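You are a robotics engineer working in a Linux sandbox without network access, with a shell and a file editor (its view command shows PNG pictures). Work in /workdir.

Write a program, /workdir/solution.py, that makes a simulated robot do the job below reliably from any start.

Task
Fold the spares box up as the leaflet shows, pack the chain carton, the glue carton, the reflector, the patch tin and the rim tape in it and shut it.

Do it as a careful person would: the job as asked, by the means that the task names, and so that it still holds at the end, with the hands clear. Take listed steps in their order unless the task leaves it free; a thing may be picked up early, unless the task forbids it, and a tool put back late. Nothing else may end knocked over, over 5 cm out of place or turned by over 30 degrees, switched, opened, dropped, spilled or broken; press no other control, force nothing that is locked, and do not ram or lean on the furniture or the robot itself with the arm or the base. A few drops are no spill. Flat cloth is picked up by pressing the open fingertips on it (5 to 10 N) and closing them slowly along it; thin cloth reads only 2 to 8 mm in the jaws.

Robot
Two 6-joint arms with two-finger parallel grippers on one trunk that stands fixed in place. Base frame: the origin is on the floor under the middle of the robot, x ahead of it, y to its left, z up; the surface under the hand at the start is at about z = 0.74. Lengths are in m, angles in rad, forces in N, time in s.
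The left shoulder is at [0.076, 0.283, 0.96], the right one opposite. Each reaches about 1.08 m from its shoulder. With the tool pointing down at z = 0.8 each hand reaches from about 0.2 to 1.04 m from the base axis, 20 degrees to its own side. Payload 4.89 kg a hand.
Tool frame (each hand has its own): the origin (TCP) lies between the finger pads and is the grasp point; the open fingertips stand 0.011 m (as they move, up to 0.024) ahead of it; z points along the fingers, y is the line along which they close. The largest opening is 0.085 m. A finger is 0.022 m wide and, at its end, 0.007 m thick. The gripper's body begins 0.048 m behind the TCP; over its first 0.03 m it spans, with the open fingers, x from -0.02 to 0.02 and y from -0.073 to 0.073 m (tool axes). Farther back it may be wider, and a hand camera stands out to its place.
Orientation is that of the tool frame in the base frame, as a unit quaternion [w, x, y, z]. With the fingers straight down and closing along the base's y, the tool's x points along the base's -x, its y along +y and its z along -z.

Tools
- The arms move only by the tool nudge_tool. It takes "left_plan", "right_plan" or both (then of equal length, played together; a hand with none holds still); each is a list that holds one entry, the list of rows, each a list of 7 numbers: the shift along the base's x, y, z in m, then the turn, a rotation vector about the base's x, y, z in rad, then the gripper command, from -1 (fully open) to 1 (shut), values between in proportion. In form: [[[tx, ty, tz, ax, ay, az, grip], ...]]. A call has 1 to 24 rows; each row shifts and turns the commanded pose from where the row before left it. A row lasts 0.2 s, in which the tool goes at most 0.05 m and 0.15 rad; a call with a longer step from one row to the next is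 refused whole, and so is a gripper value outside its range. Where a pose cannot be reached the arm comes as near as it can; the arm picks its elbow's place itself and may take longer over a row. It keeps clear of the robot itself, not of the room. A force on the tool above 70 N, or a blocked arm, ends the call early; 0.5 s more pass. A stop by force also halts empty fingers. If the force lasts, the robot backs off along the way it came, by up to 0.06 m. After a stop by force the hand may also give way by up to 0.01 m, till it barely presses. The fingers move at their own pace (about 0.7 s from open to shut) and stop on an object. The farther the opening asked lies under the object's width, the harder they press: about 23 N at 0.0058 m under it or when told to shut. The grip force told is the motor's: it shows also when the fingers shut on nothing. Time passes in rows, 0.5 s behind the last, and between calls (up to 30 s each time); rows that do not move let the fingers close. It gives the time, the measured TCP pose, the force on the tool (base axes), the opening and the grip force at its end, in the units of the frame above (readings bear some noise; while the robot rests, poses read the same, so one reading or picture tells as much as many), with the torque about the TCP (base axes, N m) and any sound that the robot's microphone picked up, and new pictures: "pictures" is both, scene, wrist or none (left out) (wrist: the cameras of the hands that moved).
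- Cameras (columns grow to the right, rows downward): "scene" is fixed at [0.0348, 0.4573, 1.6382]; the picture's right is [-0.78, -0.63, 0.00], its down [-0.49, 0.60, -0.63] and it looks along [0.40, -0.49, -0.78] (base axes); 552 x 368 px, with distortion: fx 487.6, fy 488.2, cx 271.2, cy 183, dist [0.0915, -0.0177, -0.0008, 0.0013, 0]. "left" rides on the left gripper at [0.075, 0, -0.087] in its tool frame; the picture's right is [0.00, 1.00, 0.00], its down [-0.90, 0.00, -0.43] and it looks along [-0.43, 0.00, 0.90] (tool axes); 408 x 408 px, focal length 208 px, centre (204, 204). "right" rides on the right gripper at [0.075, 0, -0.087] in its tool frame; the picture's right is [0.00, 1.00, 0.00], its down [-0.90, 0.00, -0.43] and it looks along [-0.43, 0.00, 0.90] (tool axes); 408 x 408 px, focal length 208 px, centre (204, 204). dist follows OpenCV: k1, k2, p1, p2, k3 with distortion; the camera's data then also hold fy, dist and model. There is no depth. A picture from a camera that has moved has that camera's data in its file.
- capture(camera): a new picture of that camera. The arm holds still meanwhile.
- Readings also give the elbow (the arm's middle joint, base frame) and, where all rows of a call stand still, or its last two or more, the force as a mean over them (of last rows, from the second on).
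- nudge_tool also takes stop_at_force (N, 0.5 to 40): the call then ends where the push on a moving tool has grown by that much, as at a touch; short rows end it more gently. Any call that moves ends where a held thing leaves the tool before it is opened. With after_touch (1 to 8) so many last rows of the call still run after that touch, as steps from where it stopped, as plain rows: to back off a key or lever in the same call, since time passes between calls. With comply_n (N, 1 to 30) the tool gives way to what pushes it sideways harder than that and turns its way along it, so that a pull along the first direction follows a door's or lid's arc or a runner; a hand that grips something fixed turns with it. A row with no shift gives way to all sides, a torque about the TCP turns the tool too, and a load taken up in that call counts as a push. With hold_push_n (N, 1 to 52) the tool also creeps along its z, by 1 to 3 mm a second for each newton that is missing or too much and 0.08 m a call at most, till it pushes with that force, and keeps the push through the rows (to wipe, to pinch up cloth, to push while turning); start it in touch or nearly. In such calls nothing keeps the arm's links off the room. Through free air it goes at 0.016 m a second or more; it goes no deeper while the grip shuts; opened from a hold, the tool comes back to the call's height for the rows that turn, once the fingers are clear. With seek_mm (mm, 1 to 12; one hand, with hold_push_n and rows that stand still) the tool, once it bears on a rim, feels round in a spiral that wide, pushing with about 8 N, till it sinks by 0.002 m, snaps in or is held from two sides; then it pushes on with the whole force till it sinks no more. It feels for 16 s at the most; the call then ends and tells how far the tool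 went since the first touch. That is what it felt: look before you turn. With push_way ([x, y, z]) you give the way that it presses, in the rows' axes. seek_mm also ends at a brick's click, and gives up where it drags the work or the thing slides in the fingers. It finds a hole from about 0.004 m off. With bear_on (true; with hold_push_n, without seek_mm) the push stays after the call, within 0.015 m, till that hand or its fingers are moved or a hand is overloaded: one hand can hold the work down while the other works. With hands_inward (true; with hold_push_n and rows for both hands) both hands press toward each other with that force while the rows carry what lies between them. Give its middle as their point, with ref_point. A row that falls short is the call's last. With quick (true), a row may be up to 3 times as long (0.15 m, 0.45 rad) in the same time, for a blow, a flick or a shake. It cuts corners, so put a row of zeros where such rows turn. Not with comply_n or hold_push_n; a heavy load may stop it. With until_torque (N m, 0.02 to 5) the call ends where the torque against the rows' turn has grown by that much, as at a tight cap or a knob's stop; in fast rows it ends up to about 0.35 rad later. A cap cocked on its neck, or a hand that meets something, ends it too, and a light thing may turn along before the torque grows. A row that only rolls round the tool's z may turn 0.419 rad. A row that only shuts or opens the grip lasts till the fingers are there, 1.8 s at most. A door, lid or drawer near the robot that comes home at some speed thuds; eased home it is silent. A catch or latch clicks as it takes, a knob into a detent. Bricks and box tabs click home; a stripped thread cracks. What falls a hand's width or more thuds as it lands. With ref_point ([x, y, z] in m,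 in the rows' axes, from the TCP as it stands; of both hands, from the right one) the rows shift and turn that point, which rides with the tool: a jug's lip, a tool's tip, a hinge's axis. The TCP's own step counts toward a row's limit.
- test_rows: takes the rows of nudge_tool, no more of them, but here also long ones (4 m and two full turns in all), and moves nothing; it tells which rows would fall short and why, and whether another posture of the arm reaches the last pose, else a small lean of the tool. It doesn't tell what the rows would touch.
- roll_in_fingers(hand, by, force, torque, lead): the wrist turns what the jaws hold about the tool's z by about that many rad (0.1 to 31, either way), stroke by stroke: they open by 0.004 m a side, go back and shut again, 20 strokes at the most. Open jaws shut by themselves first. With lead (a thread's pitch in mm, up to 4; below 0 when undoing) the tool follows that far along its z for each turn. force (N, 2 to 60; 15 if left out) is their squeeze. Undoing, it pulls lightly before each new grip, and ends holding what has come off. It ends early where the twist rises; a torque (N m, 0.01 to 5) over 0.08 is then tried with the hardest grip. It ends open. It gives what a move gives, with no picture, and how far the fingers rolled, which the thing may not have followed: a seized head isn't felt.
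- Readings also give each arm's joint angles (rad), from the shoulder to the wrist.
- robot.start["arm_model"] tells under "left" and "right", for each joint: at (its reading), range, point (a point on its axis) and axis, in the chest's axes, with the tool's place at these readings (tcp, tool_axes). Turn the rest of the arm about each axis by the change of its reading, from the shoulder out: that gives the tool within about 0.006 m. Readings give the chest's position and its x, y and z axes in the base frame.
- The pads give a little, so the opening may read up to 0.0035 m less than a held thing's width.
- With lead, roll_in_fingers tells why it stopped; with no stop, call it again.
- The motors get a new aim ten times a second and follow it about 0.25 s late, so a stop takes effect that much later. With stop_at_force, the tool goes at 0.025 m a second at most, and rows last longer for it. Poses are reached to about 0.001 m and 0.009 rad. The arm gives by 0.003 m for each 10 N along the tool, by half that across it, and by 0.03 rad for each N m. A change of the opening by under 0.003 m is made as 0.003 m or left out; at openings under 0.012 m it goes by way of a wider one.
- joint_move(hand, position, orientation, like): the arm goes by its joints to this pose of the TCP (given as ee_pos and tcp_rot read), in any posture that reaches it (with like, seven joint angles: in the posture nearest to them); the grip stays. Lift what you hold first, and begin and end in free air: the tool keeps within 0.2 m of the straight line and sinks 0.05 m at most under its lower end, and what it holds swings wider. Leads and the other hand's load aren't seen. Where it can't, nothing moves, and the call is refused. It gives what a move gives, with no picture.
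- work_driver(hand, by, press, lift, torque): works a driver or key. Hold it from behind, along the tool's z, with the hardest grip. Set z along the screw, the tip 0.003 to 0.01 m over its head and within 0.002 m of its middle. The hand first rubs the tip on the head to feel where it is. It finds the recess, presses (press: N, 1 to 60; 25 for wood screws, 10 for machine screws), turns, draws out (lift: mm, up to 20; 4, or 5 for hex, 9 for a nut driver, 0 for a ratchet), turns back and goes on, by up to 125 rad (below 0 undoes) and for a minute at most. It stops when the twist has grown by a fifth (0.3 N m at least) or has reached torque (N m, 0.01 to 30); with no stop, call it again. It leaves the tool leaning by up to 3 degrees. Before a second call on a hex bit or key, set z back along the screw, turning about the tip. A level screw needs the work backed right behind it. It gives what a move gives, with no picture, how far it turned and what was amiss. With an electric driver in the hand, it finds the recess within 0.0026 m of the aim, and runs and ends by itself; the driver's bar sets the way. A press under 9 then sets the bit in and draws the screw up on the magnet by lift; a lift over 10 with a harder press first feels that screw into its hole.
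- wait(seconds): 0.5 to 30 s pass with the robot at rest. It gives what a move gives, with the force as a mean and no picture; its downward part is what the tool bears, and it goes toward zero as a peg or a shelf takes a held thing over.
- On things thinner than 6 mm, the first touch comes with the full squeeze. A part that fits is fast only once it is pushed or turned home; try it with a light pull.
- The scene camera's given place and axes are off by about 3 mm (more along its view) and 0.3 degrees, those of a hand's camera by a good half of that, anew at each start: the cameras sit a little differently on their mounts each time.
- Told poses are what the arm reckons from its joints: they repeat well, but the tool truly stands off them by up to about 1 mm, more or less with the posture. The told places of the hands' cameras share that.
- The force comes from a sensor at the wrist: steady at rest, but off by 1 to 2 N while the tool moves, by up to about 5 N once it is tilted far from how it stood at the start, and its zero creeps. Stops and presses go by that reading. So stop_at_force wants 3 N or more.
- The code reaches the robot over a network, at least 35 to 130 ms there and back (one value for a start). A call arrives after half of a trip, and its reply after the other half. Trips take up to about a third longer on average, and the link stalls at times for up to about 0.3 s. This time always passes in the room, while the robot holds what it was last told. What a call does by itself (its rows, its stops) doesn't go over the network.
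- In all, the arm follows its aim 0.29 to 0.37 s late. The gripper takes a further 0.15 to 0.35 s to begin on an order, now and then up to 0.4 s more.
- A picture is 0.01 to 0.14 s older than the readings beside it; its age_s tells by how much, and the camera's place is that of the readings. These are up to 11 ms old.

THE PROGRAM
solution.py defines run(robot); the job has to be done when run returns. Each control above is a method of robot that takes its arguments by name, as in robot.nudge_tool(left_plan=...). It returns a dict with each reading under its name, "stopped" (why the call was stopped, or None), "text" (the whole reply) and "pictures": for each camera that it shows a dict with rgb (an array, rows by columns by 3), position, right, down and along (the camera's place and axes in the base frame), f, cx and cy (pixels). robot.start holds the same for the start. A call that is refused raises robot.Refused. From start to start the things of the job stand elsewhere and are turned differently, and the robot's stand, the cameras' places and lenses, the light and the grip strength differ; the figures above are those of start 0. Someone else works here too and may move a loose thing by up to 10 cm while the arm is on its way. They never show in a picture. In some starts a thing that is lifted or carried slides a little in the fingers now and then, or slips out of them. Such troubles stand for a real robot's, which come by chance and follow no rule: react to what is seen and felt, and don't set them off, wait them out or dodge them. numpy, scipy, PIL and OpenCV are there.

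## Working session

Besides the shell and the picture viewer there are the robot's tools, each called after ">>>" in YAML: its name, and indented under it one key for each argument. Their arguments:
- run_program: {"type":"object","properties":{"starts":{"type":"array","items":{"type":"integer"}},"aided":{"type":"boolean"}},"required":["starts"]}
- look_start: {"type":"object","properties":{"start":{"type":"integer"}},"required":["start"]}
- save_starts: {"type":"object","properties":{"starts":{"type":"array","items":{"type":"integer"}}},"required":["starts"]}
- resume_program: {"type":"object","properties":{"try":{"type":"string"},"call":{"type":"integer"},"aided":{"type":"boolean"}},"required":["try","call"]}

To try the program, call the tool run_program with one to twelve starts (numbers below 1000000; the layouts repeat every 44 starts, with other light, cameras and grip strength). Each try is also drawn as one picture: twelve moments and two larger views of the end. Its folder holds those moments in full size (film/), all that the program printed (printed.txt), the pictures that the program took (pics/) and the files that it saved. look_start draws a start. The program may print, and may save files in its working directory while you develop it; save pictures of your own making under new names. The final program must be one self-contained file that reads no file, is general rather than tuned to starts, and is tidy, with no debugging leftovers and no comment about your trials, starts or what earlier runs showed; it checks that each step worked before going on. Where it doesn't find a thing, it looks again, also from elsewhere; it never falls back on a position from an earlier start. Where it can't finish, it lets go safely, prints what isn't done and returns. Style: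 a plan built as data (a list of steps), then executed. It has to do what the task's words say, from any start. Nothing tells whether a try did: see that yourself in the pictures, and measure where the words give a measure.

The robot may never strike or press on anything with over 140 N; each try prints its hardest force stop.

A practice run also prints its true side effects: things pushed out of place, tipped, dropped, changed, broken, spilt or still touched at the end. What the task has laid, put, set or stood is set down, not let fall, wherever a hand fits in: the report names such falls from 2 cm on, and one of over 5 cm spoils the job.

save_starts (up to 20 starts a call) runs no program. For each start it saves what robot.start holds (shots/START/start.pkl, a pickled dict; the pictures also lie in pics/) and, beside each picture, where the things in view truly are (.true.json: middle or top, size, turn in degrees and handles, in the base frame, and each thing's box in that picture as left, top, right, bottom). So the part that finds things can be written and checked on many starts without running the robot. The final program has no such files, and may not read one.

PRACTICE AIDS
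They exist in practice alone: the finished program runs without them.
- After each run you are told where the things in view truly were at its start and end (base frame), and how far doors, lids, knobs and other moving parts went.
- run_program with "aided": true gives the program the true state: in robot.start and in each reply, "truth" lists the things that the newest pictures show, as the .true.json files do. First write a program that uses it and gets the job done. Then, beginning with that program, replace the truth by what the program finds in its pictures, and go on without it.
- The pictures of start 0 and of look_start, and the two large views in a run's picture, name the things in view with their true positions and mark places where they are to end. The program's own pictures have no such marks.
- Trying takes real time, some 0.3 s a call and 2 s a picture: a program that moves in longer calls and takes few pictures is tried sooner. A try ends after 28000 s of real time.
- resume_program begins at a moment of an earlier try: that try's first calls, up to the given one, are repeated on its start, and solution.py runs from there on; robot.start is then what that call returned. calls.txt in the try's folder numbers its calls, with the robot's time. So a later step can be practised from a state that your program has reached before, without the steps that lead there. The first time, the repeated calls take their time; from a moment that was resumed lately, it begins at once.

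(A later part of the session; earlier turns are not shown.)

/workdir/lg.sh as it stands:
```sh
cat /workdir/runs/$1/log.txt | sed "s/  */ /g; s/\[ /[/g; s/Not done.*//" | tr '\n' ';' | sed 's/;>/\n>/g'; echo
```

>>> run_program:
  starts: [486,487,504,505,506,507,508,509,513,515,516,520]
  aided: true

```text
start 486: the program ran to its end; ended at 1325 s after 578 calls; force stops 0; side effects: none; picture: runs/057_start486/film.png
truly, at the start (base frame, m): spares box middle [0.529, -0.238, 0.741], turned 149.0 degrees; chain carton middle [0.683, 0.068, 0.76], turned -175.0 degrees; spares box inside top [0.528, -0.239, 0.743], turned 149.0 degrees; glue carton middle [0.677, 0.137, 0.759], turned 178.0 degrees; reflector middle [0.72, 0.203, 0.758], turned -173.0 degrees; patch tin middle [0.633, 0.218, 0.758], turned -168.0 degrees; rim tape middle [0.705, 0.281, 0.757], turned -178.0 degrees; box leaflet middle [0.837, -0.222, 0.873], turned -93.0 degrees; spares box left front ear middle [0.699, -0.202, 0.741], turned to -0.0 degrees (shut 90.0, open 0.0); spares box left side middle [0.64, -0.303, 0.741], turned to 0.0 degrees (shut 90.0, open 0.0); spares board middle [0.679, 0.18, 0.744], turned -178.0 degrees; spares box front wall middle [0.59, -0.136, 0.741], turned to -0.0 degrees (shut 90.0, open 0.0); spares box wall top middle [0.605, -0.11, 0.741], turned to -0.0 degrees (shut 90.0, open 0.0); spares box inner wall middle [0.62, -0.085, 0.741], turned to -0.0 degrees (shut 90.0, open 0.0); spares box left back ear middle [0.58, -0.404, 0.741], turned to 0.0 degrees (shut 90.0, open 0.0); spares box back wall middle [0.469, -0.339, 0.741], turned to -0.0 degrees (shut 90.0, open 0.0)
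truly, at the end (base frame, m): spares box middle [0.56, -0.174, 0.741], turned 152.0 degrees; chain carton middle [0.539, -0.131, 0.754], turned 62.0 degrees; spares box inside top [0.559, -0.175, 0.743], turned 152.0 degrees; glue carton middle [0.594, -0.203, 0.753], turned -28.0 degrees; reflector middle [0.617, -0.158, 0.752], turned -119.0 degrees; patch tin middle [0.502, -0.202, 0.752], turned 81.0 degrees; rim tape middle [0.569, -0.239, 0.751], turned 28.0 degrees
truly, parts that move: spares box left front ear turns from 90 (shut) to 0 (open) degrees: -0 at the start, -62.2 to 162.6 on the way, 89.6 at the end; spares box left side turns from 90 (shut) to 0 (open) degrees: 0 at the start, 0 to 155.9 on the way, 89.7 at the end; spares box front wall turns from 90 (shut) to 0 (open) degrees: -0 at the start, -0.1 to 90.5 on the way, 89.5 at the end; spares box wall top turns from 90 (shut) to 0 (open) degrees: -0 at the start, -0.1 to 86.2 on the way, 85.4 at the end; spares box inner wall turns from 90 (shut) to 0 (open) degrees: -0 at the start, -0 to 123.2 on the way, 93.8 at the end; spares box left back ear turns from 90 (shut) to 0 (open) degrees: 0 at the start, -62.2 to 164.6 on the way, 89.8 at the end; spares box back wall turns from 90 (shut) to 0 (open) degrees: -0 at the start, -0.1 to 89.4 on the way, 87.8 at the end; spares box lid flap turns from 90 (shut) to 0 (open) degrees: 0 at the start, -0.2 to 121 on the way, 85.4 at the end
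The box is folded, packed and shut.

start 487: the program ran to its end; ended at 1510 s after 650 calls; force stops 0; side effects: none; picture: runs/057_start487/film.png
truly, at the start (base frame, m): spares box middle [0.521, -0.223, 0.741], turned 149.0 degrees; chain carton middle [0.544, 0.261, 0.76], turned 80.0 degrees; spares box inside top [0.52, -0.224, 0.743], turned 149.0 degrees; glue carton middle [0.613, 0.249, 0.759], turned 73.0 degrees; reflector middle [0.665, 0.189, 0.758], turned 82.0 degrees; patch tin middle [0.702, 0.27, 0.758], turned 87.0 degrees; rim tape middle [0.743, 0.183, 0.757], turned 77.0 degrees; box leaflet middle [0.821, -0.198, 0.873], turned -90.0 degrees; spares box left front ear middle [0.691, -0.187, 0.741], turned to -0.0 degrees (shut 90.0, open 0.0); spares box front wall middle [0.581, -0.121, 0.741], turned to -0.0 degrees (shut 90.0, open 0.0); spares box left side middle [0.631, -0.289, 0.741], turned to 0.0 degrees (shut 90.0, open 0.0); spares box wall top middle [0.597, -0.096, 0.741], turned to -0.0 degrees (shut 90.0, open 0.0); spares board middle [0.653, 0.235, 0.744], turned 77.0 degrees; spares box inner wall middle [0.612, -0.07, 0.741], turned to -0.0 degrees (shut 90.0, open 0.0); spares box right front ear middle [0.471, -0.056, 0.741], turned to -0.0 degrees (shut 90.0, open 0.0); spares box left back ear middle [0.571, -0.389, 0.741], turned to 0.0 degrees (shut 90.0, open 0.0)
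truly, at the end (base frame, m): spares box middle [0.558, -0.145, 0.741], turned 150.0 degrees; chain carton middle [0.537, -0.102, 0.754], turned -120.0 degrees; glue carton middle [0.592, -0.174, 0.753], turned 150.0 degrees; reflector middle [0.616, -0.128, 0.752], turned -120.0 degrees; patch tin middle [0.499, -0.171, 0.752], turned -131.0 degrees; rim tape middle [0.567, -0.208, 0.751], turned -101.0 degrees
truly, parts that move: spares box left front ear turns from 90 (shut) to 0 (open) degrees: -0 at the start, -64.8 to 165.6 on the way, 89.6 at the end; spares box front wall turns from 90 (shut) to 0 (open) degrees: -0 at the start, -0.1 to 90.5 on the way, 89.5 at the end; spares box left side turns from 90 (shut) to 0 (open) degrees: 0 at the start, 0 to 156.7 on the way, 89.7 at the end; spares box wall top turns from 90 (shut) to 0 (open) degrees: -0 at the start, -0.1 to 86.4 on the way, 85.6 at the end; spares box inner wall turns from 90 (shut) to 0 (open) degrees: -0 at the start, -0 to 127.5 on the way, 93.6 at the end; spares box right front ear turns from 90 (shut) to 0 (open) degrees: -0 at the start, -68.3 to 163.9 on the way, 89.6 at the end; spares box left back ear turns from 90 (shut) to 0 (open) degrees: 0 at the start, -64.8 to 165 on the way, 89.8 at the end; spares box lid flap turns from 90 (shut) to 0 (open) degrees: 0 at the start, 0 to 124.2 on the way, 85.6 at the end
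Trying again, as the tabs did not click into their slots.
Trying again, as the chain carton slipped out of the fingers.
The box is folded, packed and shut.

start 504: the program ran to its end; ended at 1344 s after 591 calls; force stops 0; side effects: none; picture: runs/057_start504/film.png
truly, at the start (base frame, m): spares box middle [0.446, -0.214, 0.741], turned 156.0 degrees; chain carton middle [0.384, 0.079, 0.76], turned 146.0 degrees; spares box inside top [0.445, -0.215, 0.743], turned 156.0 degrees; glue carton middle [0.423, 0.137, 0.759], turned 139.0 degrees; reflector middle [0.498, 0.161, 0.758], turned 148.0 degrees; patch tin middle [0.439, 0.227, 0.758], turned 153.0 degrees; rim tape middle [0.535, 0.23, 0.757], turned 143.0 degrees; box leaflet middle [0.79, -0.249, 0.873], turned -80.0 degrees; spares box left side middle [0.563, -0.267, 0.741], turned to -0.0 degrees (shut 90.0, open 0.0); spares box left front ear middle [0.611, -0.159, 0.741], turned to -0.0 degrees (shut 90.0, open 0.0); spares board middle [0.451, 0.168, 0.744], turned 143.0 degrees; spares box left back ear middle [0.514, -0.374, 0.741], turned to 0.0 degrees (shut 90.0, open 0.0); spares box front wall middle [0.495, -0.106, 0.741], turned to -0.0 degrees (shut 90.0, open 0.0); spares box wall top middle [0.507, -0.079, 0.741], turned to -0.0 degrees (shut 90.0, open 0.0); spares box inner wall middle [0.519, -0.052, 0.741], turned to -0.0 degrees (shut 90.0, open 0.0); spares box back wall middle [0.397, -0.322, 0.741], turned to -0.0 degrees (shut 90.0, open 0.0)
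truly, at the end (base frame, m): spares box middle [0.502, -0.163, 0.741], turned -176.0 degrees; chain carton middle [0.46, -0.139, 0.754], turned 95.0 degrees; spares box inside top [0.503, -0.165, 0.743], turned -176.0 degrees; glue carton middle [0.547, -0.169, 0.753], turned 5.0 degrees; reflector middle [0.541, -0.117, 0.752], turned 95.0 degrees; patch tin middle [0.47, -0.218, 0.752], turned 115.0 degrees; rim tape middle [0.545, -0.212, 0.751], turned 96.0 degrees; spares board middle [0.451, 0.168, 0.744], turned 143.0 degrees
truly, parts that move: spares box left side turns from 90 (shut) to 0 (open) degrees: -0 at the start, -0 to 157.7 on the way, 89.9 at the end; spares box left front ear turns from 90 (shut) to 0 (open) degrees: -0 at the start, -68.1 to 163.8 on the way, 89.6 at the end; spares box left back ear turns from 90 (shut) to 0 (open) degrees: 0 at the start, -68.1 to 163.8 on the way, 89.5 at the end; spares box front wall turns from 90 (shut) to 0 (open) degrees: -0 at the start, -0.1 to 90.6 on the way, 89.5 at the end; spares box wall top turns from 90 (shut) to 0 (open) degrees: -0 at the start, -0.1 to 86.4 on the way, 85.6 at the end; spares box inner wall turns from 90 (shut) to 0 (open) degrees: -0 at the start, -0 to 124.9 on the way, 93.6 at the end; spares box back wall turns from 90 (shut) to 0 (open) degrees: -0 at the start, -0.1 to 89.1 on the way, 87.7 at the end; spares box lid flap turns from 90 (shut) to 0 (open) degrees: 0 at the start, 0 to 123.7 on the way, 85.4 at the end
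The box is folded, packed and shut.

start 505: the program ran to its end; ended at 1342 s after 580 calls; force stops 0; side effects: none; picture: runs/057_start505/film.png
truly, at the start (base frame, m): spares box middle [0.399, -0.151, 0.741], turned -177.0 degrees; chain carton middle [0.465, 0.168, 0.76], turned 102.0 degrees; spares box inside top [0.399, -0.153, 0.743], turned -177.0 degrees; glue carton middle [0.533, 0.183, 0.759], turned 95.0 degrees; reflector middle [0.604, 0.147, 0.758], turned 104.0 degrees; patch tin middle [0.608, 0.236, 0.758], turned 109.0 degrees; rim tape middle [0.679, 0.171, 0.757], turned 99.0 degrees; box leaflet middle [0.752, -0.207, 0.873], turned -90.0 degrees; spares box left back ear middle [0.532, -0.262, 0.741], turned to 0.0 degrees (shut 90.0, open 0.0); spares box left side middle [0.527, -0.145, 0.741], turned to 0.0 degrees (shut 90.0, open 0.0); spares board middle [0.575, 0.185, 0.744], turned 99.0 degrees; spares box left lid wing middle [0.528, -0.38, 0.741], turned to 0.0 degrees (shut 90.0, open 0.0); spares box left front ear middle [0.52, -0.027, 0.741], turned to -0.0 degrees (shut 90.0, open 0.0); spares box back wall middle [0.405, -0.269, 0.741], turned to -0.0 degrees (shut 90.0, open 0.0); spares box lid middle [0.41, -0.382, 0.741], turned to 0.0 degrees (shut 90.0, open 0.0); spares box front wall middle [0.393, -0.033, 0.741], turned to -0.0 degrees (shut 90.0, open 0.0)
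truly, at the end (base frame, m): spares box middle [0.487, -0.176, 0.741], turned 178.0 degrees; chain carton middle [0.447, -0.151, 0.754], turned 88.0 degrees; spares box inside top [0.487, -0.177, 0.743], turned 178.0 degrees; glue carton middle [0.528, -0.188, 0.753], turned -1.0 degrees; reflector middle [0.528, -0.135, 0.752], turned -91.0 degrees; rim tape middle [0.522, -0.23, 0.751], turned 87.0 degrees
truly, parts that move: spares box left back ear turns from 90 (shut) to 0 (open) degrees: 0 at the start, -65.8 to 161.3 on the way, 89.9 at the end; spares box left side turns from 90 (shut) to 0 (open) degrees: 0 at the start, 0 to 157 on the way, 89.6 at the end; spares box left lid wing turns from 90 (shut) to 0 (open) degrees: 0 at the start, 0 to 157.2 on the way, 90.7 at the end; spares box left front ear turns from 90 (shut) to 0 (open) degrees: -0 at the start, -65.8 to 163.8 on the way, 89.6 at the end; spares box back wall turns from 90 (shut) to 0 (open) degrees: -0 at the start, -0.1 to 88.9 on the way, 87.8 at the end; spares box lid turns from 90 (shut) to 0 (open) degrees: 0 at the start, -0.1 to 94.2 on the way, 94.2 at the end; spares box front wall turns from 90 (shut) to 0 (open) degrees: -0 at the start, -0 to 90.6 on the way, 89.5 at the end; spares box lid flap turns from 90 (shut) to 0 (open) degrees: 0 at the start, 0 to 123.5 on the way, 85.6 at the end
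Trying again, as the reflector is not between the fingers.
The box is folded, packed and shut.

start 506: the program ran to its end; ended at 1483 s after 665 calls; force stops 0; side effects: none; picture: runs/057_start506/film.png
truly, at the start (base frame, m): spares box middle [0.419, -0.101, 0.741], turned 162.0 degrees; chain carton middle [0.347, 0.223, 0.76], turned 153.0 degrees; spares box inside top [0.418, -0.103, 0.743], turned 162.0 degrees; glue carton middle [0.379, 0.285, 0.759], turned 146.0 degrees; reflector middle [0.45, 0.318, 0.758], turned 155.0 degrees; patch tin middle [0.383, 0.377, 0.758], turned 160.0 degrees; rim tape middle [0.478, 0.392, 0.757], turned 150.0 degrees; box leaflet middle [0.702, -0.012, 0.873], turned -97.0 degrees; spares box left front ear middle [0.577, -0.03, 0.741], turned to -0.0 degrees (shut 90.0, open 0.0); spares box wall top middle [0.465, 0.039, 0.741], turned to -0.0 degrees (shut 90.0, open 0.0); spares box inner wall middle [0.475, 0.067, 0.741], turned to -0.0 degrees (shut 90.0, open 0.0); spares box front wall middle [0.456, 0.011, 0.741], turned to -0.0 degrees (shut 90.0, open 0.0); spares box left side middle [0.54, -0.142, 0.741], turned to 0.0 degrees (shut 90.0, open 0.0); spares box right front ear middle [0.334, 0.051, 0.741], turned to -0.0 degrees (shut 90.0, open 0.0); spares board middle [0.403, 0.32, 0.744], turned 150.0 degrees; spares box left back ear middle [0.503, -0.253, 0.741], turned to 0.0 degrees (shut 90.0, open 0.0)
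truly, at the end (base frame, m): spares box middle [0.453, -0.026, 0.741], turned 169.0 degrees; chain carton middle [0.42, 0.007, 0.754], turned 79.0 degrees; spares box inside top [0.453, -0.028, 0.743], turned 169.0 degrees; glue carton middle [0.493, -0.044, 0.753], turned -11.0 degrees; reflector middle [0.503, 0.005, 0.752], turned 79.0 degrees; patch tin middle [0.406, -0.069, 0.752], turned 97.0 degrees; rim tape middle [0.48, -0.087, 0.751], turned 76.0 degrees; spares board middle [0.403, 0.32, 0.744], turned 150.0 degrees
truly, parts that move: spares box left front ear turns from 90 (shut) to 0 (open) degrees: -0 at the start, -68.1 to 165 on the way, 89.6 at the end; spares box wall top turns from 90 (shut) to 0 (open) degrees: -0 at the start, -0.1 to 86.2 on the way, 84 at the end; spares box inner wall turns from 90 (shut) to 0 (open) degrees: -0 at the start, -0 to 131.5 on the way, 95.2 at the end; spares box front wall turns from 90 (shut) to 0 (open) degrees: -0 at the start, -0.1 to 90.7 on the way, 89.5 at the end; spares box left side turns from 90 (shut) to 0 (open) degrees: 0 at the start, 0 to 157.7 on the way, 89.6 at the end; spares box right front ear turns from 90 (shut) to 0 (open) degrees: -0 at the start, -68.2 to 165.9 on the way, 89.6 at the end; spares box left back ear turns from 90 (shut) to 0 (open) degrees: 0 at the start, -68.1 to 164.8 on the way, 89.7 at the end; spares box lid flap turns from 90 (shut) to 0 (open) degrees: 0 at the start, 0 to 123.7 on the way, 85.6 at the end
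Trying again, as the tabs did not click into their slots.
The box is folded, packed and shut.

start 507: the program ran to its end; ended at 1441 s after 622 calls; force stops 0; side effects: none; picture: runs/057_start507/film.png
truly, at the start (base frame, m): spares box middle [0.509, -0.221, 0.741], turned 157.0 degrees; chain carton middle [0.588, 0.228, 0.76], turned 61.0 degrees; spares box inside top [0.508, -0.222, 0.743], turned 157.0 degrees; glue carton middle [0.649, 0.194, 0.759], turned 54.0 degrees; reflector middle [0.679, 0.121, 0.758], turned 63.0 degrees; patch tin middle [0.74, 0.185, 0.758], turned 68.0 degrees; rim tape middle [0.751, 0.089, 0.757], turned 58.0 degrees; box leaflet middle [0.81, -0.219, 0.873], turned -91.0 degrees; spares box left side middle [0.627, -0.272, 0.741], turned to -0.0 degrees (shut 90.0, open 0.0); spares board middle [0.683, 0.168, 0.744], turned 58.0 degrees; spares box left back ear middle [0.58, -0.38, 0.741], turned to 0.0 degrees (shut 90.0, open 0.0); spares box left front ear middle [0.673, -0.164, 0.741], turned to -0.0 degrees (shut 90.0, open 0.0); spares box back wall middle [0.462, -0.329, 0.741], turned to -0.0 degrees (shut 90.0, open 0.0); spares box front wall middle [0.556, -0.112, 0.741], turned to -0.0 degrees (shut 90.0, open 0.0); spares box left lid wing middle [0.524, -0.483, 0.741], turned to 0.0 degrees (shut 90.0, open 0.0); spares box wall top middle [0.568, -0.085, 0.741], turned to -0.0 degrees (shut 90.0, open 0.0)
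truly, at the end (base frame, m): spares box middle [0.519, -0.228, 0.741], turned -179.0 degrees; chain carton middle [0.478, -0.205, 0.754], turned 91.0 degrees; glue carton middle [0.559, -0.235, 0.753], turned 1.0 degrees; reflector middle [0.559, -0.184, 0.752], turned 92.0 degrees; patch tin middle [0.481, -0.281, 0.752], turned -70.0 degrees; spares box right back ear middle [0.449, -0.318, 0.768], turned to 89.5 degrees (shut 90.0, open 0.0)
truly, parts that move: spares box left side turns from 90 (shut) to 0 (open) degrees: -0 at the start, -0 to 157.7 on the way, 89.7 at the end; spares box left back ear turns from 90 (shut) to 0 (open) degrees: 0 at the start, -68 to 164.9 on the way, 89.6 at the end; spares box left front ear turns from 90 (shut) to 0 (open) degrees: -0 at the start, -68.1 to 163.4 on the way, 89.6 at the end; spares box back wall turns from 90 (shut) to 0 (open) degrees: -0 at the start, -0.1 to 89.2 on the way, 87.7 at the end; spares box front wall turns from 90 (shut) to 0 (open) degrees: -0 at the start, -0.1 to 90.6 on the way, 89.5 at the end; spares box left lid wing turns from 90 (shut) to 0 (open) degrees: 0 at the start, 0 to 157.6 on the way, 91.1 at the end; spares box wall top turns from 90 (shut) to 0 (open) degrees: -0 at the start, -0.1 to 88.5 on the way, 87.7 at the end; spares box lid flap turns from 90 (shut) to 0 (open) degrees: 0 at the start, -0.4 to 122.2 on the way, 85.4 at the end
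Trying again, as the reflector is not between the fingers.
The box is folded, packed and shut.

start 508: the program ran to its end; ended at 1295 s after 584 calls; force stops 0; side effects: none; picture: runs/057_start508/film.png
truly, at the start (base frame, m): spares box middle [0.486, -0.238, 0.741], turned 170.0 degrees; chain carton middle [0.631, 0.137, 0.76], turned -131.0 degrees; spares box inside top [0.486, -0.24, 0.743], turned 170.0 degrees; glue carton middle [0.578, 0.183, 0.759], turned -138.0 degrees; reflector middle [0.564, 0.26, 0.758], turned -129.0 degrees; patch tin middle [0.491, 0.211, 0.758], turned -124.0 degrees; rim tape middle [0.5, 0.306, 0.757], turned -134.0 degrees; spares box front wall middle [0.507, -0.122, 0.741], turned to -0.0 degrees (shut 90.0, open 0.0); spares box wall top middle [0.512, -0.092, 0.741], turned to -0.0 degrees (shut 90.0, open 0.0); spares box inner wall middle [0.517, -0.063, 0.741], turned to -0.0 degrees (shut 90.0, open 0.0); spares box left front ear middle [0.632, -0.145, 0.741], turned to -0.0 degrees (shut 90.0, open 0.0); box leaflet middle [0.78, -0.185, 0.873], turned -86.0 degrees; spares box left side middle [0.612, -0.26, 0.741], turned to 0.0 degrees (shut 90.0, open 0.0); spares box right front ear middle [0.38, -0.1, 0.741], turned to -0.0 degrees (shut 90.0, open 0.0); spares box right side middle [0.36, -0.216, 0.741], turned to 0.0 degrees (shut 90.0, open 0.0); spares box back wall middle [0.466, -0.355, 0.741], turned to -0.0 degrees (shut 90.0, open 0.0)
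truly, at the end (base frame, m): spares box middle [0.518, -0.219, 0.741], turned -174.0 degrees; spares box inside top [0.518, -0.22, 0.743], turned -174.0 degrees; spares box right back ear middle [0.456, -0.314, 0.768], turned to 89.5 degrees (shut 90.0, open 0.0)
truly, parts that move: spares box front wall turns from 90 (shut) to 0 (open) degrees: -0 at the start, -0.1 to 90.5 on the way, 89.5 at the end; spares box wall top turns from 90 (shut) to 0 (open) degrees: -0 at the start, -0.1 to 86.7 on the way, 85.5 at the end; spares box inner wall turns from 90 (shut) to 0 (open) degrees: -0 at the start, -0 to 128.1 on the way, 93.7 at the end; spares box left front ear turns from 90 (shut) to 0 (open) degrees: -0 at the start, -68.1 to 161.7 on the way, 89.6 at the end; spares box left side turns from 90 (shut) to 0 (open) degrees: 0 at the start, 0 to 157.7 on the way, 89.6 at the end; spares box right front ear turns from 90 (shut) to 0 (open) degrees: -0 at the start, -62.9 to 162.9 on the way, 89.6 at the end; spares box right side turns from 90 (shut) to 0 (open) degrees: 0 at the start, 0 to 156.1 on the way, 89.7 at the end; spares box back wall turns from 90 (shut) to 0 (open) degrees: -0 at the start, -0.2 to 88.9 on the way, 88.2 at the end
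The box is folded, packed and shut.

start 509: the program ran to its end; ended at 1353 s after 594 calls; force stops 0; side effects: none; picture: runs/057_start509/film.png
truly, at the start (base frame, m): spares box middle [0.412, -0.235, 0.741], turned 168.0 degrees; chain carton middle [0.547, 0.326, 0.76], turned 22.0 degrees; spares box inside top [0.411, -0.236, 0.743], turned 168.0 degrees; glue carton middle [0.574, 0.262, 0.759], turned 15.0 degrees; reflector middle [0.551, 0.186, 0.758], turned 24.0 degrees; patch tin middle [0.639, 0.198, 0.758], turned 29.0 degrees; rim tape middle [0.588, 0.116, 0.757], turned 19.0 degrees; spares board middle [0.584, 0.221, 0.744], turned 19.0 degrees; box leaflet middle [0.749, -0.185, 0.873], turned -84.0 degrees; spares box left front ear middle [0.562, -0.147, 0.741], turned to -0.0 degrees (shut 90.0, open 0.0); spares box wall top middle [0.443, -0.09, 0.741], turned to -0.0 degrees (shut 90.0, open 0.0); spares box front wall middle [0.437, -0.119, 0.741], turned to -0.0 degrees (shut 90.0, open 0.0); spares box inner wall middle [0.45, -0.061, 0.741], turned to -0.0 degrees (shut 90.0, open 0.0); spares box left side middle [0.537, -0.262, 0.741], turned to 0.0 degrees (shut 90.0, open 0.0); spares box right front ear middle [0.312, -0.092, 0.741], turned to -0.0 degrees (shut 90.0, open 0.0); spares box left back ear middle [0.512, -0.377, 0.741], turned to 0.0 degrees (shut 90.0, open 0.0)
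truly, at the end (base frame, m): spares box middle [0.478, -0.147, 0.741], turned -165.0 degrees; spares box inside top [0.479, -0.149, 0.743], turned -165.0 degrees; rim tape middle [0.531, -0.187, 0.751], turned -132.0 degrees
truly, parts that move: spares box left front ear turns from 90 (shut) to 0 (open) degrees: -0 at the start, -61.4 to 162.8 on the way, 89.6 at the end; spares box wall top turns from 90 (shut) to 0 (open) degrees: -0 at the start, -0.1 to 86.4 on the way, 85.6 at the end; spares box front wall turns from 90 (shut) to 0 (open) degrees: -0 at the start, -0.1 to 90.6 on the way, 89.5 at the end; spares box inner wall turns from 90 (shut) to 0 (open) degrees: -0 at the start, -0 to 131 on the way, 93.6 at the end; spares box left side turns from 90 (shut) to 0 (open) degrees: 0 at the start, 0 to 155.7 on the way, 89.9 at the end; spares box right front ear turns from 90 (shut) to 0 (open) degrees: -0 at the start, -68.8 to 164.4 on the way, 89.6 at the end; spares box left back ear turns from 90 (shut) to 0 (open) degrees: 0 at the start, -61.4 to 166 on the way, 89.5 at the end; spares box lid flap turns from 90 (shut) to 0 (open) degrees: 0 at the start, 0 to 124.8 on the way, 85.4 at the end
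The box is folded, packed and shut.

start 513: the program ran to its end; ended at 1399 s after 587 calls; force stops 0; side effects: none; picture: runs/057_start513/film.png
truly, at the start (base frame, m): spares box middle [0.402, -0.195, 0.741], turned 167.0 degrees; chain carton middle [0.399, 0.289, 0.76], turned 40.0 degrees; spares box inside top [0.402, -0.197, 0.743], turned 167.0 degrees; glue carton middle [0.444, 0.235, 0.759], turned 33.0 degrees; reflector middle [0.445, 0.156, 0.758], turned 42.0 degrees; patch tin middle [0.526, 0.194, 0.758], turned 47.0 degrees; rim tape middle [0.502, 0.101, 0.757], turned 37.0 degrees; box leaflet middle [0.714, -0.216, 0.873], turned -90.0 degrees; spares box left front ear middle [0.554, -0.111, 0.741], turned to -0.0 degrees (shut 90.0, open 0.0); spares box left side middle [0.527, -0.225, 0.741], turned to 0.0 degrees (shut 90.0, open 0.0); spares board middle [0.466, 0.199, 0.744], turned 37.0 degrees; spares box front wall middle [0.43, -0.08, 0.741], turned to -0.0 degrees (shut 90.0, open 0.0); spares box wall top middle [0.437, -0.051, 0.741], turned to -0.0 degrees (shut 90.0, open 0.0); spares box inner wall middle [0.444, -0.022, 0.741], turned to -0.0 degrees (shut 90.0, open 0.0); spares box left back ear middle [0.499, -0.339, 0.741], turned to 0.0 degrees (shut 90.0, open 0.0); spares box back wall middle [0.375, -0.31, 0.741], turned to -0.0 degrees (shut 90.0, open 0.0)
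truly, at the end (base frame, m): spares box middle [0.463, -0.339, 0.741], turned -161.0 degrees; spares box inside top [0.464, -0.34, 0.743], turned -161.0 degrees; spares box right back ear middle [0.424, -0.446, 0.768], turned to 89.7 degrees (shut 90.0, open 0.0); spares box right lid wing middle [0.373, -0.375, 0.77], turned to 89.6 degrees (shut 90.0, open 0.0); spares box right side middle [0.367, -0.372, 0.768], turned to 89.7 degrees (shut 90.0, open 0.0); spares box back wall middle [0.493, -0.426, 0.768], turned to 87.7 degrees (shut 90.0, open 0.0); spares box lid middle [0.465, -0.345, 0.791], turned to 94.4 degrees (shut 90.0, open 0.0); spares board middle [0.466, 0.199, 0.744], turned 37.0 degrees; spares box left back ear middle [0.56, -0.398, 0.768], turned to 89.5 degrees (shut 90.0, open 0.0); spares box right front ear middle [0.366, -0.279, 0.768], turned to 89.6 degrees (shut 90.0, open 0.0)
truly, parts that move: spares box left front ear turns from 90 (shut) to 0 (open) degrees: -0 at the start, -67.3 to 163.7 on the way, 89.6 at the end; spares box left side turns from 90 (shut) to 0 (open) degrees: 0 at the start, 0 to 157.5 on the way, 89.8 at the end; spares box front wall turns from 90 (shut) to 0 (open) degrees: -0 at the start, -0.1 to 90.6 on the way, 89.5 at the end; spares box wall top turns from 90 (shut) to 0 (open) degrees: -0 at the start, -0.2 to 86.6 on the way, 84.5 at the end; spares box inner wall turns from 90 (shut) to 0 (open) degrees: -0 at the start, -0 to 132 on the way, 94.7 at the end; spares box left back ear turns from 90 (shut) to 0 (open) degrees: 0 at the start, -67.3 to 163.9 on the way, 89.5 at the end; spares box back wall turns from 90 (shut) to 0 (open) degrees: -0 at the start, -0.1 to 88.5 on the way, 87.7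 at the end; spares box right front ear turns from 90 (shut) to 0 (open) degrees: -0 at the start, -68 to 164.7 on the way, 89.6 at the end
The box is folded, packed and shut.

start 515: the program ran to its end; ended at 1299 s after 582 calls; force stops 1, the hardest at 70 N; side effects: none; picture: runs/057_start515/film.png
truly, at the start (base frame, m): spares box middle [0.499, -0.082, 0.741], turned -175.0 degrees; chain carton middle [0.712, 0.32, 0.76], turned -58.0 degrees; spares box inside top [0.499, -0.084, 0.743], turned -175.0 degrees; glue carton middle [0.652, 0.283, 0.759], turned -65.0 degrees; reflector middle [0.574, 0.292, 0.758], turned -56.0 degrees; patch tin middle [0.6, 0.207, 0.758], turned -51.0 degrees; rim tape middle [0.511, 0.244, 0.757], turned -61.0 degrees; spares box left side middle [0.627, -0.072, 0.741], turned to 0.0 degrees (shut 90.0, open 0.0); spares board middle [0.613, 0.266, 0.744], turned -61.0 degrees; spares box back wall middle [0.509, -0.2, 0.741], turned to -0.0 degrees (shut 90.0, open 0.0); spares box front wall middle [0.49, 0.036, 0.741], turned to -0.0 degrees (shut 90.0, open 0.0); spares box left back ear middle [0.636, -0.189, 0.741], turned to 0.0 degrees (shut 90.0, open 0.0); spares box left front ear middle [0.618, 0.045, 0.741], turned to -0.0 degrees (shut 90.0, open 0.0); spares box wall top middle [0.487, 0.065, 0.741], turned to -0.0 degrees (shut 90.0, open 0.0); spares box right side middle [0.371, -0.092, 0.741], turned to 0.0 degrees (shut 90.0, open 0.0); spares box inner wall middle [0.485, 0.095, 0.741], turned to -0.0 degrees (shut 90.0, open 0.0)
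truly, at the end (base frame, m): spares box middle [0.473, -0.025, 0.741], turned -180.0 degrees; chain carton middle [0.433, 0.002, 0.754], turned -90.0 degrees; spares box inside top [0.473, -0.026, 0.743], turned -180.0 degrees; glue carton middle [0.516, -0.033, 0.753], turned -180.0 degrees; reflector middle [0.514, 0.02, 0.752], turned -89.0 degrees; patch tin middle [0.436, -0.074, 0.752], turned -87.0 degrees; rim tape middle [0.511, -0.077, 0.751], turned -90.0 degrees
truly, parts that move: spares box left side turns from 90 (shut) to 0 (open) degrees: 0 at the start, 0 to 156 on the way, 89.6 at the end; spares box back wall turns from 90 (shut) to 0 (open) degrees: -0 at the start, -1.3 to 87.8 on the way, 87.8 at the end; spares box front wall turns from 90 (shut) to 0 (open) degrees: -0 at the start, -0.2 to 90.5 on the way, 89.5 at the end; spares box left back ear turns from 90 (shut) to 0 (open) degrees: 0 at the start, -62.5 to 163.4 on the way, 90 at the end; spares box left front ear turns from 90 (shut) to 0 (open) degrees: -0 at the start, -62.6 to 162.9 on the way, 89.6 at the end; spares box wall top turns from 90 (shut) to 0 (open) degrees: -0 at the start, -0.4 to 83.5 on the way, 82.8 at the end; spares box right side turns from 90 (shut) to 0 (open) degrees: 0 at the start, 0 to 157.1 on the way, 89.6 at the end; spares box inner wall turns from 90 (shut) to 0 (open) degrees: -0 at the start, -0 to 126 on the way, 96.4 at the end
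Trying again, as the tabs did not click into their slots.
The box is folded, packed and shut.

start 516: the program ran to its end; ended at 1396 s after 601 calls; force stops 0; side effects: none; picture: runs/057_start516/film.png
truly, at the start (base frame, m): spares box middle [0.4, -0.153, 0.741], turned 179.0 degrees; chain carton middle [0.481, 0.247, 0.76], turned 80.0 degrees; spares box inside top [0.4, -0.154, 0.743], turned 179.0 degrees; glue carton middle [0.55, 0.235, 0.759], turned 73.0 degrees; reflector middle [0.602, 0.177, 0.758], turned 82.0 degrees; patch tin middle [0.639, 0.257, 0.758], turned 87.0 degrees; rim tape middle [0.681, 0.171, 0.757], turned 77.0 degrees; box leaflet middle [0.711, -0.142, 0.873], turned -102.0 degrees; spares box left side middle [0.528, -0.154, 0.741], turned to 0.0 degrees (shut 90.0, open 0.0); spares box left back ear middle [0.526, -0.272, 0.741], turned to 0.0 degrees (shut 90.0, open 0.0); spares board middle [0.59, 0.222, 0.744], turned 77.0 degrees; spares box left front ear middle [0.529, -0.037, 0.741], turned to -0.0 degrees (shut 90.0, open 0.0); spares box back wall middle [0.398, -0.271, 0.741], turned to -0.0 degrees (shut 90.0, open 0.0); spares box front wall middle [0.401, -0.034, 0.741], turned to -0.0 degrees (shut 90.0, open 0.0); spares box wall top middle [0.401, -0.005, 0.741], turned to -0.0 degrees (shut 90.0, open 0.0); spares box left lid wing middle [0.515, -0.389, 0.741], turned to 0.0 degrees (shut 90.0, open 0.0)
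truly, at the end (base frame, m): spares box middle [0.421, -0.004, 0.741], turned 166.0 degrees; chain carton middle [0.389, 0.028, 0.754], turned -104.0 degrees; spares box inside top [0.421, -0.006, 0.743], turned 166.0 degrees; glue carton middle [0.46, -0.024, 0.753], turned 166.0 degrees; reflector middle [0.472, 0.026, 0.752], turned -104.0 degrees; patch tin middle [0.372, -0.045, 0.752], turned -98.0 degrees; rim tape middle [0.445, -0.065, 0.751], turned -109.0 degrees
truly, parts that move: spares box left side turns from 90 (shut) to 0 (open) degrees: 0 at the start, 0 to 157.3 on the way, 89.6 at the end; spares box left back ear turns from 90 (shut) to 0 (open) degrees: 0 at the start, -66.6 to 163.1 on the way, 89.5 at the end; spares box left front ear turns from 90 (shut) to 0 (open) degrees: -0 at the start, -66.7 to 162.4 on the way, 89.6 at the end; spares box back wall turns from 90 (shut) to 0 (open) degrees: -0 at the start, -0.1 to 88.5 on the way, 87.8 at the end; spares box front wall turns from 90 (shut) to 0 (open) degrees: -0 at the start, -0 to 90.5 on the way, 89.5 at the end; spares box wall top turns from 90 (shut) to 0 (open) degrees: -0 at the start, -0 to 84.1 on the way, 83.1 at the end; spares box left lid wing turns from 90 (shut) to 0 (open) degrees: 0 at the start, 0 to 157.4 on the way, 89.5 at the end; spares box lid flap turns from 90 (shut) to 0 (open) degrees: 0 at the start, -0.3 to 121.8 on the way, 85.4 at the end
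The box is folded, packed and shut.

start 520: the program ran to its end; ended at 1366 s after 596 calls; force stops 0; side effects: none; picture: runs/057_start520/film.png
truly, at the start (base frame, m): spares box middle [0.515, -0.098, 0.741], turned 167.0 degrees; chain carton middle [0.42, 0.257, 0.76], turned 72.0 degrees; spares box inside top [0.515, -0.1, 0.743], turned 167.0 degrees; glue carton middle [0.487, 0.236, 0.759], turned 65.0 degrees; reflector middle [0.53, 0.171, 0.758], turned 74.0 degrees; patch tin middle [0.578, 0.246, 0.758], turned 79.0 degrees; rim tape middle [0.608, 0.154, 0.757], turned 69.0 degrees; box leaflet middle [0.794, -0.156, 0.873], turned -93.0 degrees; spares box left back ear middle [0.614, -0.242, 0.741], turned to 0.0 degrees (shut 90.0, open 0.0); spares box left side middle [0.64, -0.127, 0.741], turned to 0.0 degrees (shut 90.0, open 0.0); spares box back wall middle [0.489, -0.213, 0.741], turned to -0.0 degrees (shut 90.0, open 0.0); spares box left lid wing middle [0.577, -0.354, 0.741], turned to 0.0 degrees (shut 90.0, open 0.0); spares box left front ear middle [0.667, -0.013, 0.741], turned to -0.0 degrees (shut 90.0, open 0.0); spares board middle [0.525, 0.218, 0.744], turned 69.0 degrees; spares box lid middle [0.463, -0.324, 0.741], turned to 0.0 degrees (shut 90.0, open 0.0); spares box front wall middle [0.542, 0.017, 0.741], turned to -0.0 degrees (shut 90.0, open 0.0)
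truly, at the end (base frame, m): spares box middle [0.522, -0.1, 0.741], turned 169.0 degrees; chain carton middle [0.489, -0.069, 0.754], turned -102.0 degrees; spares box inside top [0.522, -0.101, 0.743], turned 169.0 degrees; glue carton middle [0.563, -0.119, 0.753], turned -12.0 degrees; reflector middle [0.571, -0.067, 0.752], turned 78.0 degrees; patch tin middle [0.474, -0.142, 0.752], turned -90.0 degrees; rim tape middle [0.547, -0.16, 0.751], turned -100.0 degrees; spares board middle [0.524, 0.218, 0.744], turned 69.0 degrees
truly, parts that move: spares box left back ear turns from 90 (shut) to 0 (open) degrees: 0 at the start, -66.1 to 162.4 on the way, 89.6 at the end; spares box left side turns from 90 (shut) to 0 (open) degrees: 0 at the start, 0 to 157.1 on the way, 89.6 at the end; spares box back wall turns from 90 (shut) to 0 (open) degrees: -0 at the start, -0.2 to 89.4 on the way, 87.7 at the end; spares box left lid wing turns from 90 (shut) to 0 (open) degrees: 0 at the start, 0 to 157.1 on the way, 89.8 at the end; spares box left front ear turns from 90 (shut) to 0 (open) degrees: -0 at the start, -66.1 to 163.3 on the way, 89.6 at the end; spares box lid turns from 90 (shut) to 0 (open) degrees: 0 at the start, -0.1 to 94.2 on the way, 94.2 at the end; spares box front wall turns from 90 (shut) to 0 (open) degrees: -0 at the start, -0.1 to 90.5 on the way, 89.5 at the end; spares box wall top turns from 90 (shut) to 0 (open) degrees: -0 at the start, -0.4 to 84.8 on the way, 84 at the end
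Trying again, as the reflector is not between the fingers.
The box is folded, packed and shut.
```

```bash
cd /workdir; for s in 487 506 515; do echo "== $s"; sh lg.sh 057_start$s | grep -A2 "^> front wall up" | cut -c1-900; done; for s in 505 507 520; do echo "== $s";  sh lg.sh 057_start$s | grep "^> pack the refl"; done; sh lg.sh 057_start487 | grep "^> pack the chain"
```

```text
== 487
> front wall up l sp26 pin[-30 45]/0 calls 177 193; seen fw=41 wt=8 iw=48 | true fw=42 wt=9 iw=44
> wall top over and the inner wall down l sp26 pin[-30 0]/90 calls 216 233;PRINT Trying again, as the tabs did not click into their slots.; seen ns=86 fs=91 fw=91 wt=86 iw=94 | true iw=71 ffe=88; ?look r 275 [-3. -1.4 -0.6] 0.75/521 pics 2; true wt=39 fw=52; ?look l 283 [0.9 -5.3 0.1] 0.66/281 pics 2; ?look l 290 [0.5 -5.9 0. ] 0.67/230 pics 2
> wall top over and the inner wall down l sp26 pin[-30 0]/90 calls 275 290; ! 308 heard: click, click; slide l [-30. -50.] 0; true wt=86 iw=93 fw=90
== 506
> front wall up l sp26 pin[-30 45]/0 calls 219 234; seen fw=41 wt=7 iw=47 | true fw=42 wt=4; true iw=48
> wall top over and the inner wall down l sp18 pin[-30 0]/90 calls 258 274; ! stop 283 stopped in row 3 (left hand): the held thing left the tool; the commanded pose is now the measured one; ! stop 284 stopped in row 2 (left hand): the held thing left the tool; the commanded pose is now the measured one; ! stop 285 stopped in row 1 (left hand): the held thing left the tool; the commanded pose is now the measured one; ! stop 286 stopped in row 1 (left hand): the held thing left the tool; the commanded pose is now the measured one;PRINT Trying again, as the tabs did not click into their slots.; seen ns=86 fs=92 fw=71 wt=86 iw=94 | true iw=77 ffe=88; ?look r 320 [-2.4 3.4 0.4] 0.83/533 pics 2; true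 wt=38 fw=52; ?look l 328 [-0.8 6.5 0.3] 0.75/365 pics 2; true nfe=89; ?look l 335 [0.3 5.3 0.4] 0.74/292 pics 2
> wall top over and the inner wall down l sp5 pin[-30 0]/90 calls 320 335; ! 353 heard: click, click; slide l [-30. -50.] 8; true wt=85 iw=94 fw=90
== 515
> front wall up l sp9 pin[30 45]/180 calls 181 196; seen fw=41 wt=8 iw=47 | true fw=42
> wall top over and the inner wall down l sp18 pin[30 45]/180 calls 219 219;PRINT Trying again, as the tabs did not click into their slots.; seen ns=78 fs=90 fw=61 wt=78 iw=94 | true iw=71; ?look r 260 [-0.6 -1.7 0. ] 0.72/592 pics 2; true ffe=88 wt=39 fw=52; ?look l 267 [-0.7 -3. 0.1] 0.90/183 pics 1; true nfe=89; ?look l 273 [-0.7 -3.6 0.2] 0.92/168 pics 1
> wall top over and the inner wall down l sp26 pin[-30 0]/90 calls 260 273; ! 291 heard: click, click; true wt=84 iw=96 fw=90 fs=89
== 505
> pack the reflector r sp77 calls 342 342; sight 346 reflector [-0.8 0.5 0.1] 0.98;PRINT Trying again, as the reflector is not between the fingers.; seen | true l=9 f=10
> pack the reflector r sp77 calls 359 359; sight 362 reflector [0. 1.7 -0.4] 0.98; set 36.0 6.5
== 507
> pack the reflector r sp77 calls 380 380; sight 384 reflector [-0.1 0.9 -0.5] 0.99;PRINT Trying again, as the reflector is not between the fingers.; seen | true l=9 f=9
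> pack the reflector r sp77 calls 398 398; sight 401 reflector [0.1 -0.1 0.1] 1.00; set 36.0 6.8
== 520
> pack the reflector r sp77 calls 356 356; sight 360 reflector [-0.7 0.1 0.2] 1.00;PRINT Trying again, as the reflector is not between the fingers.; seen | true l=11 f=10
> pack the reflector r sp77 calls 374 374; sight 377 reflector [-0.6 0.7 0.3] 0.99; set 36.0 6.6
> pack the chain carton r sp77 calls 375 379; sight 383 chain carton [-2.2 -1.2 -0.8] 0.80; ! stop 389 stopped in row 10 (right hand): the held thing left the tool; the commanded pose is now the measured one;PRINT Trying again, as the chain carton slipped out of the fingers.; seen | true l=9 f=9
> pack the chain carton r sp77 calls 399 399; sight 402 chain carton [-1.7 0.1 -1.9] 0.71; set 46.1 3.1
```

```bash
cd /workdir; sed -n '232,262p' runs/057_start487/calls.txt | cut -c1-260; head -5 runs/057_start487/calls.txt | cut -c1-200
```

```text
232 581.8 s nudge_tool
233 581.8 s capture
234 584.8 s nudge_tool
235 586.0 s nudge_tool
236 587.5 s nudge_tool
237 590.6 s nudge_tool
238 592.0 s nudge_tool
239 593.4 s nudge_tool
240 596.6 s nudge_tool
241 598.0 s nudge_tool
242 599.3 s nudge_tool
243 601.3 s nudge_tool
244 603.0 s nudge_tool
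245 604.1 s wait
246 605.9 s nudge_tool
247 611.5 s nudge_tool
248 613.2 s nudge_tool
249 614.3 s nudge_tool
250 617.7 s nudge_tool
251 618.8 s nudge_tool
252 619.9 s wait
253 621.3 s nudge_tool
254 622.4 s wait
255 623.6 s nudge_tool
256 624.9 s nudge_tool
257 626.0 s wait
258 627.5 s nudge_tool
259 628.6 s wait
260 629.6 s nudge_tool
261 631.4 s nudge_tool
262 632.5 s wait
1 4.3 s nudge_tool
2 7.3 s nudge_tool
3 7.4 s capture
4 7.5 s capture
5 11.5 s nudge_tool
```

```bash
cd /workdir; for r in runs/055_* runs/057_*; do echo -n "$(basename $r) "; grep -A6 "^> wall top" $r/log.txt | grep -v "look\|slide\|true\|^> back\|seen" | tr '\n' ';' | sed 's/wall top over and the inner wall down//g; s/  */ /g; s/stopped in row.*measured one/LEFT/g' | cut -c1-200; echo; done | grep .
```

```text
055_start125 > l sp16 pin[-30 0]/90 calls 276 292; ! stop 301 LEFT; ! 311 heard: click, click;
055_start44 > l sp14 pin[-30 0]/90 calls 229 245; ! 263 heard: click, click;> pack the chain carton r sp77 calls 313 316; sight 320 chain carton [-0.7 1.5 -0.1] 0.98;
055_start45 > l sp15 pin[-30 0]/90 calls 260 277; ! stop 285 LEFT; ! 296 heard: click, click;> pack the chain carton r sp77 calls 350 354;
055_start50 > l sp8 pin[-30 0]/90 calls 261 293; ! stop 301 LEFT; ! 311 heard: click, click;> pack the chain carton r sp77 calls 365 369;
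055_start51 > l sp5 pin[30 45]/180 calls 230 230; ! stop 238 LEFT; ! 254 heard: click, click;
055_start55 > l sp6 pin[30 45]/180 calls 263 263; ! stop 272 LEFT; ! 293 heard: click, click;
055_start56 > l sp7 pin[-30 45]/0 calls 258 258; ! stop 266 LEFT; ! 283 heard: click, click;
055_start58 > l sp18 pin[30 45]/180 calls 279 279; ! stop 287 LEFT; ! 297 heard: click, click;
055_start71 > l sp3 pin[-30 0]/90 calls 262 294; ! stop 302 LEFT; ! 313 heard: click, click;> pack the chain carton r sp73 calls 366 370;
055_start72 > l sp15 pin[-30 0]/90 calls 229 262; ! stop 271 LEFT; ! 287 heard: click, click;
055_start78 > l sp7 pin[-30 0]/90 calls 275 292; ! 315 heard: click, click;> pack the chain carton r sp77 calls 368 372; sight 376 chain carton [ 0.1 -0.8 0.2] 0.65;
055_start86 > l sp11 pin[30 45]/180 calls 274 274; ! stop 282 LEFT; ! 292 heard: click, click;
057_start486 > l sp16 pin[-30 0]/90 calls 222 239; ! 256 heard: click, click;> pack the chain carton r sp77 calls 308 312; sight 316 chain carton [-1.9 -0.4 -0.4] 0.97;
057_start487 > l sp26 pin[-30 0]/90 calls 216 233;PRINT Trying again, as the tabs did not click into their slots.;> l sp26 pin[-30 0]/90 calls 275 290; ! 308 heard: click, click;> pack the chain carton r sp77 call
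057_start504 > l sp21 pin[-30 0]/90 calls 245 261; ! 279 heard: click, click;> pack the chain carton r sp55 calls 329 332; sight 335 chain carton [-1.9 0.6 0.2] 0.91;
057_start505 > l sp16 pin[30 45]/180 calls 227 227; ! stop 235 LEFT; ! 250 heard: click, click;> pack the chain carton r sp77 calls 302 305;
057_start506 > l sp18 pin[-30 0]/90 calls 258 274; ! stop 283 LEFT;PRINT Trying again, as the tabs did not click into their slots.;--;> l sp5 pin[-30 0]/90 calls 320 335; ! 353 heard: click, click;> pack the chain
057_start507 > l sp26 pin[-30 0]/90 calls 249 266; ! 289 heard: click, click;> pack the chain carton r sp77 calls 340 343; sight 347 chain carton [ 3. -1.1 -0.2] 0.79;
057_start508 > l sp18 pin[30 45]/180 calls 246 246; ! stop 254 LEFT; ! 270 heard: click, click;
057_start509 > l sp18 pin[-30 0]/90 calls 244 261; ! stop 270 LEFT; ! 280 heard: click, click;> pack the chain carton r sp77 calls 330 333;
057_start513 > l sp0 pin[-30 0]/90 calls 251 267; ! stop 275 LEFT; ! 287 heard: click, click;
057_start515 > l sp18 pin[30 45]/180 calls 219 219;PRINT Trying again, as the tabs did not click into their slots.;--;> l sp26 pin[-30 0]/90 calls 260 273; ! 291 heard: click, click; ! stop 330 stopped in row 1 (l
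057_start516 > l sp26 pin[-30 0]/90 calls 234 250; ! stop 258 LEFT; ! 272 heard: click, click;
057_start520 > l sp10 pin[-30 0]/90 calls 228 244; ! 262 heard: click, click;> pack the chain carton r sp77 calls 314 318; sight 322 chain carton [-2.6 0.5 -0.2] 0.68;
```

```bash
cd /workdir; sh lg.sh 057_start515 | grep -A3 "calls 260 273" | cut -c1-900; sed -n '312,345p' runs/057_start515/calls.txt | cut -c1-200 | tr '\n' ';'; grep -c "left the tool" runs/057_*/log.txt | tr '\n' ' '; grep -h "! stop" runs/05[57]_*/log.txt | grep -v "left the tool"
```

```text
> wall top over and the inner wall down l sp26 pin[-30 0]/90 calls 260 273; ! 291 heard: click, click; true wt=84 iw=96 fw=90 fs=89
> back wall up r sp63 pin[-30 -20]/0 calls 296 312; ! stop 330 stopped in row 1 (left hand): the force on the tool passed its limit at 70 N (the readings are from after the ; seen bw=6 l=12 f=10 | true 
> pack the chain carton l sp72 calls 343 344; sight 349 chain carton [-0.9 0.1 -0.1] 0.79; set 46.1 6.0
> pack the glue carton l sp67 calls 363 363; sight 367 glue carton [0.2 0.9 -0.7] 0.89; set 25.6 5.9
312 710.5 s capture;313 712.2 s nudge_tool;314 715.3 s nudge_tool;315 716.9 s nudge_tool;316 720.7 s nudge_tool;317 721.8 s nudge_tool;318 722.9 s wait;319 724.3 s nudge_tool;320 725.4 s nudge_tool;321 726.5 s nudge_tool;322 731.2 s nudge_tool;323 732.3 s wait;324 737.0 s nudge_tool;325 741.2 s nudge_tool;326 744.0 s nudge_tool;327 748.3 s nudge_tool;328 749.8 s nudge_tool;329 752.2 s nudge_tool;330 753.7 s nudge_tool;331 754.8 s wait;332 761.1 s nudge_tool;333 763.2 s nudge_tool;334 765.8 s wait;335 771.3 s nudge_tool;336 773.1 s nudge_tool;337 774.6 s nudge_tool;338 775.7 s wait;339 777.0 s nudge_tool;340 778.7 s nudge_tool;341 781.7 s nudge_tool;342 782.6 s nudge_tool;343 782.7 s capture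;344 787.0 s nudge_tool;345 788.9 s nudge_tool;runs/057_start486/log.txt:0 runs/057_start487/log.txt:1 runs/057_start504/log.txt:0 runs/057_start505/log.txt:1 runs/057_start506/log.txt:4 runs/057_start507/log.txt:0 runs/057_start508/log.txt:2 runs/057_start509/log.txt:1 runs/057_start513/log.txt:2 runs/057_start515/log.txt:0 runs/057_start516/log.txt:4 runs/057_start520/log.txt:0    ! stop 330 stopped in row 1 (left hand): the force on the tool passed its limit at 70 N (the readings are from after the 
```

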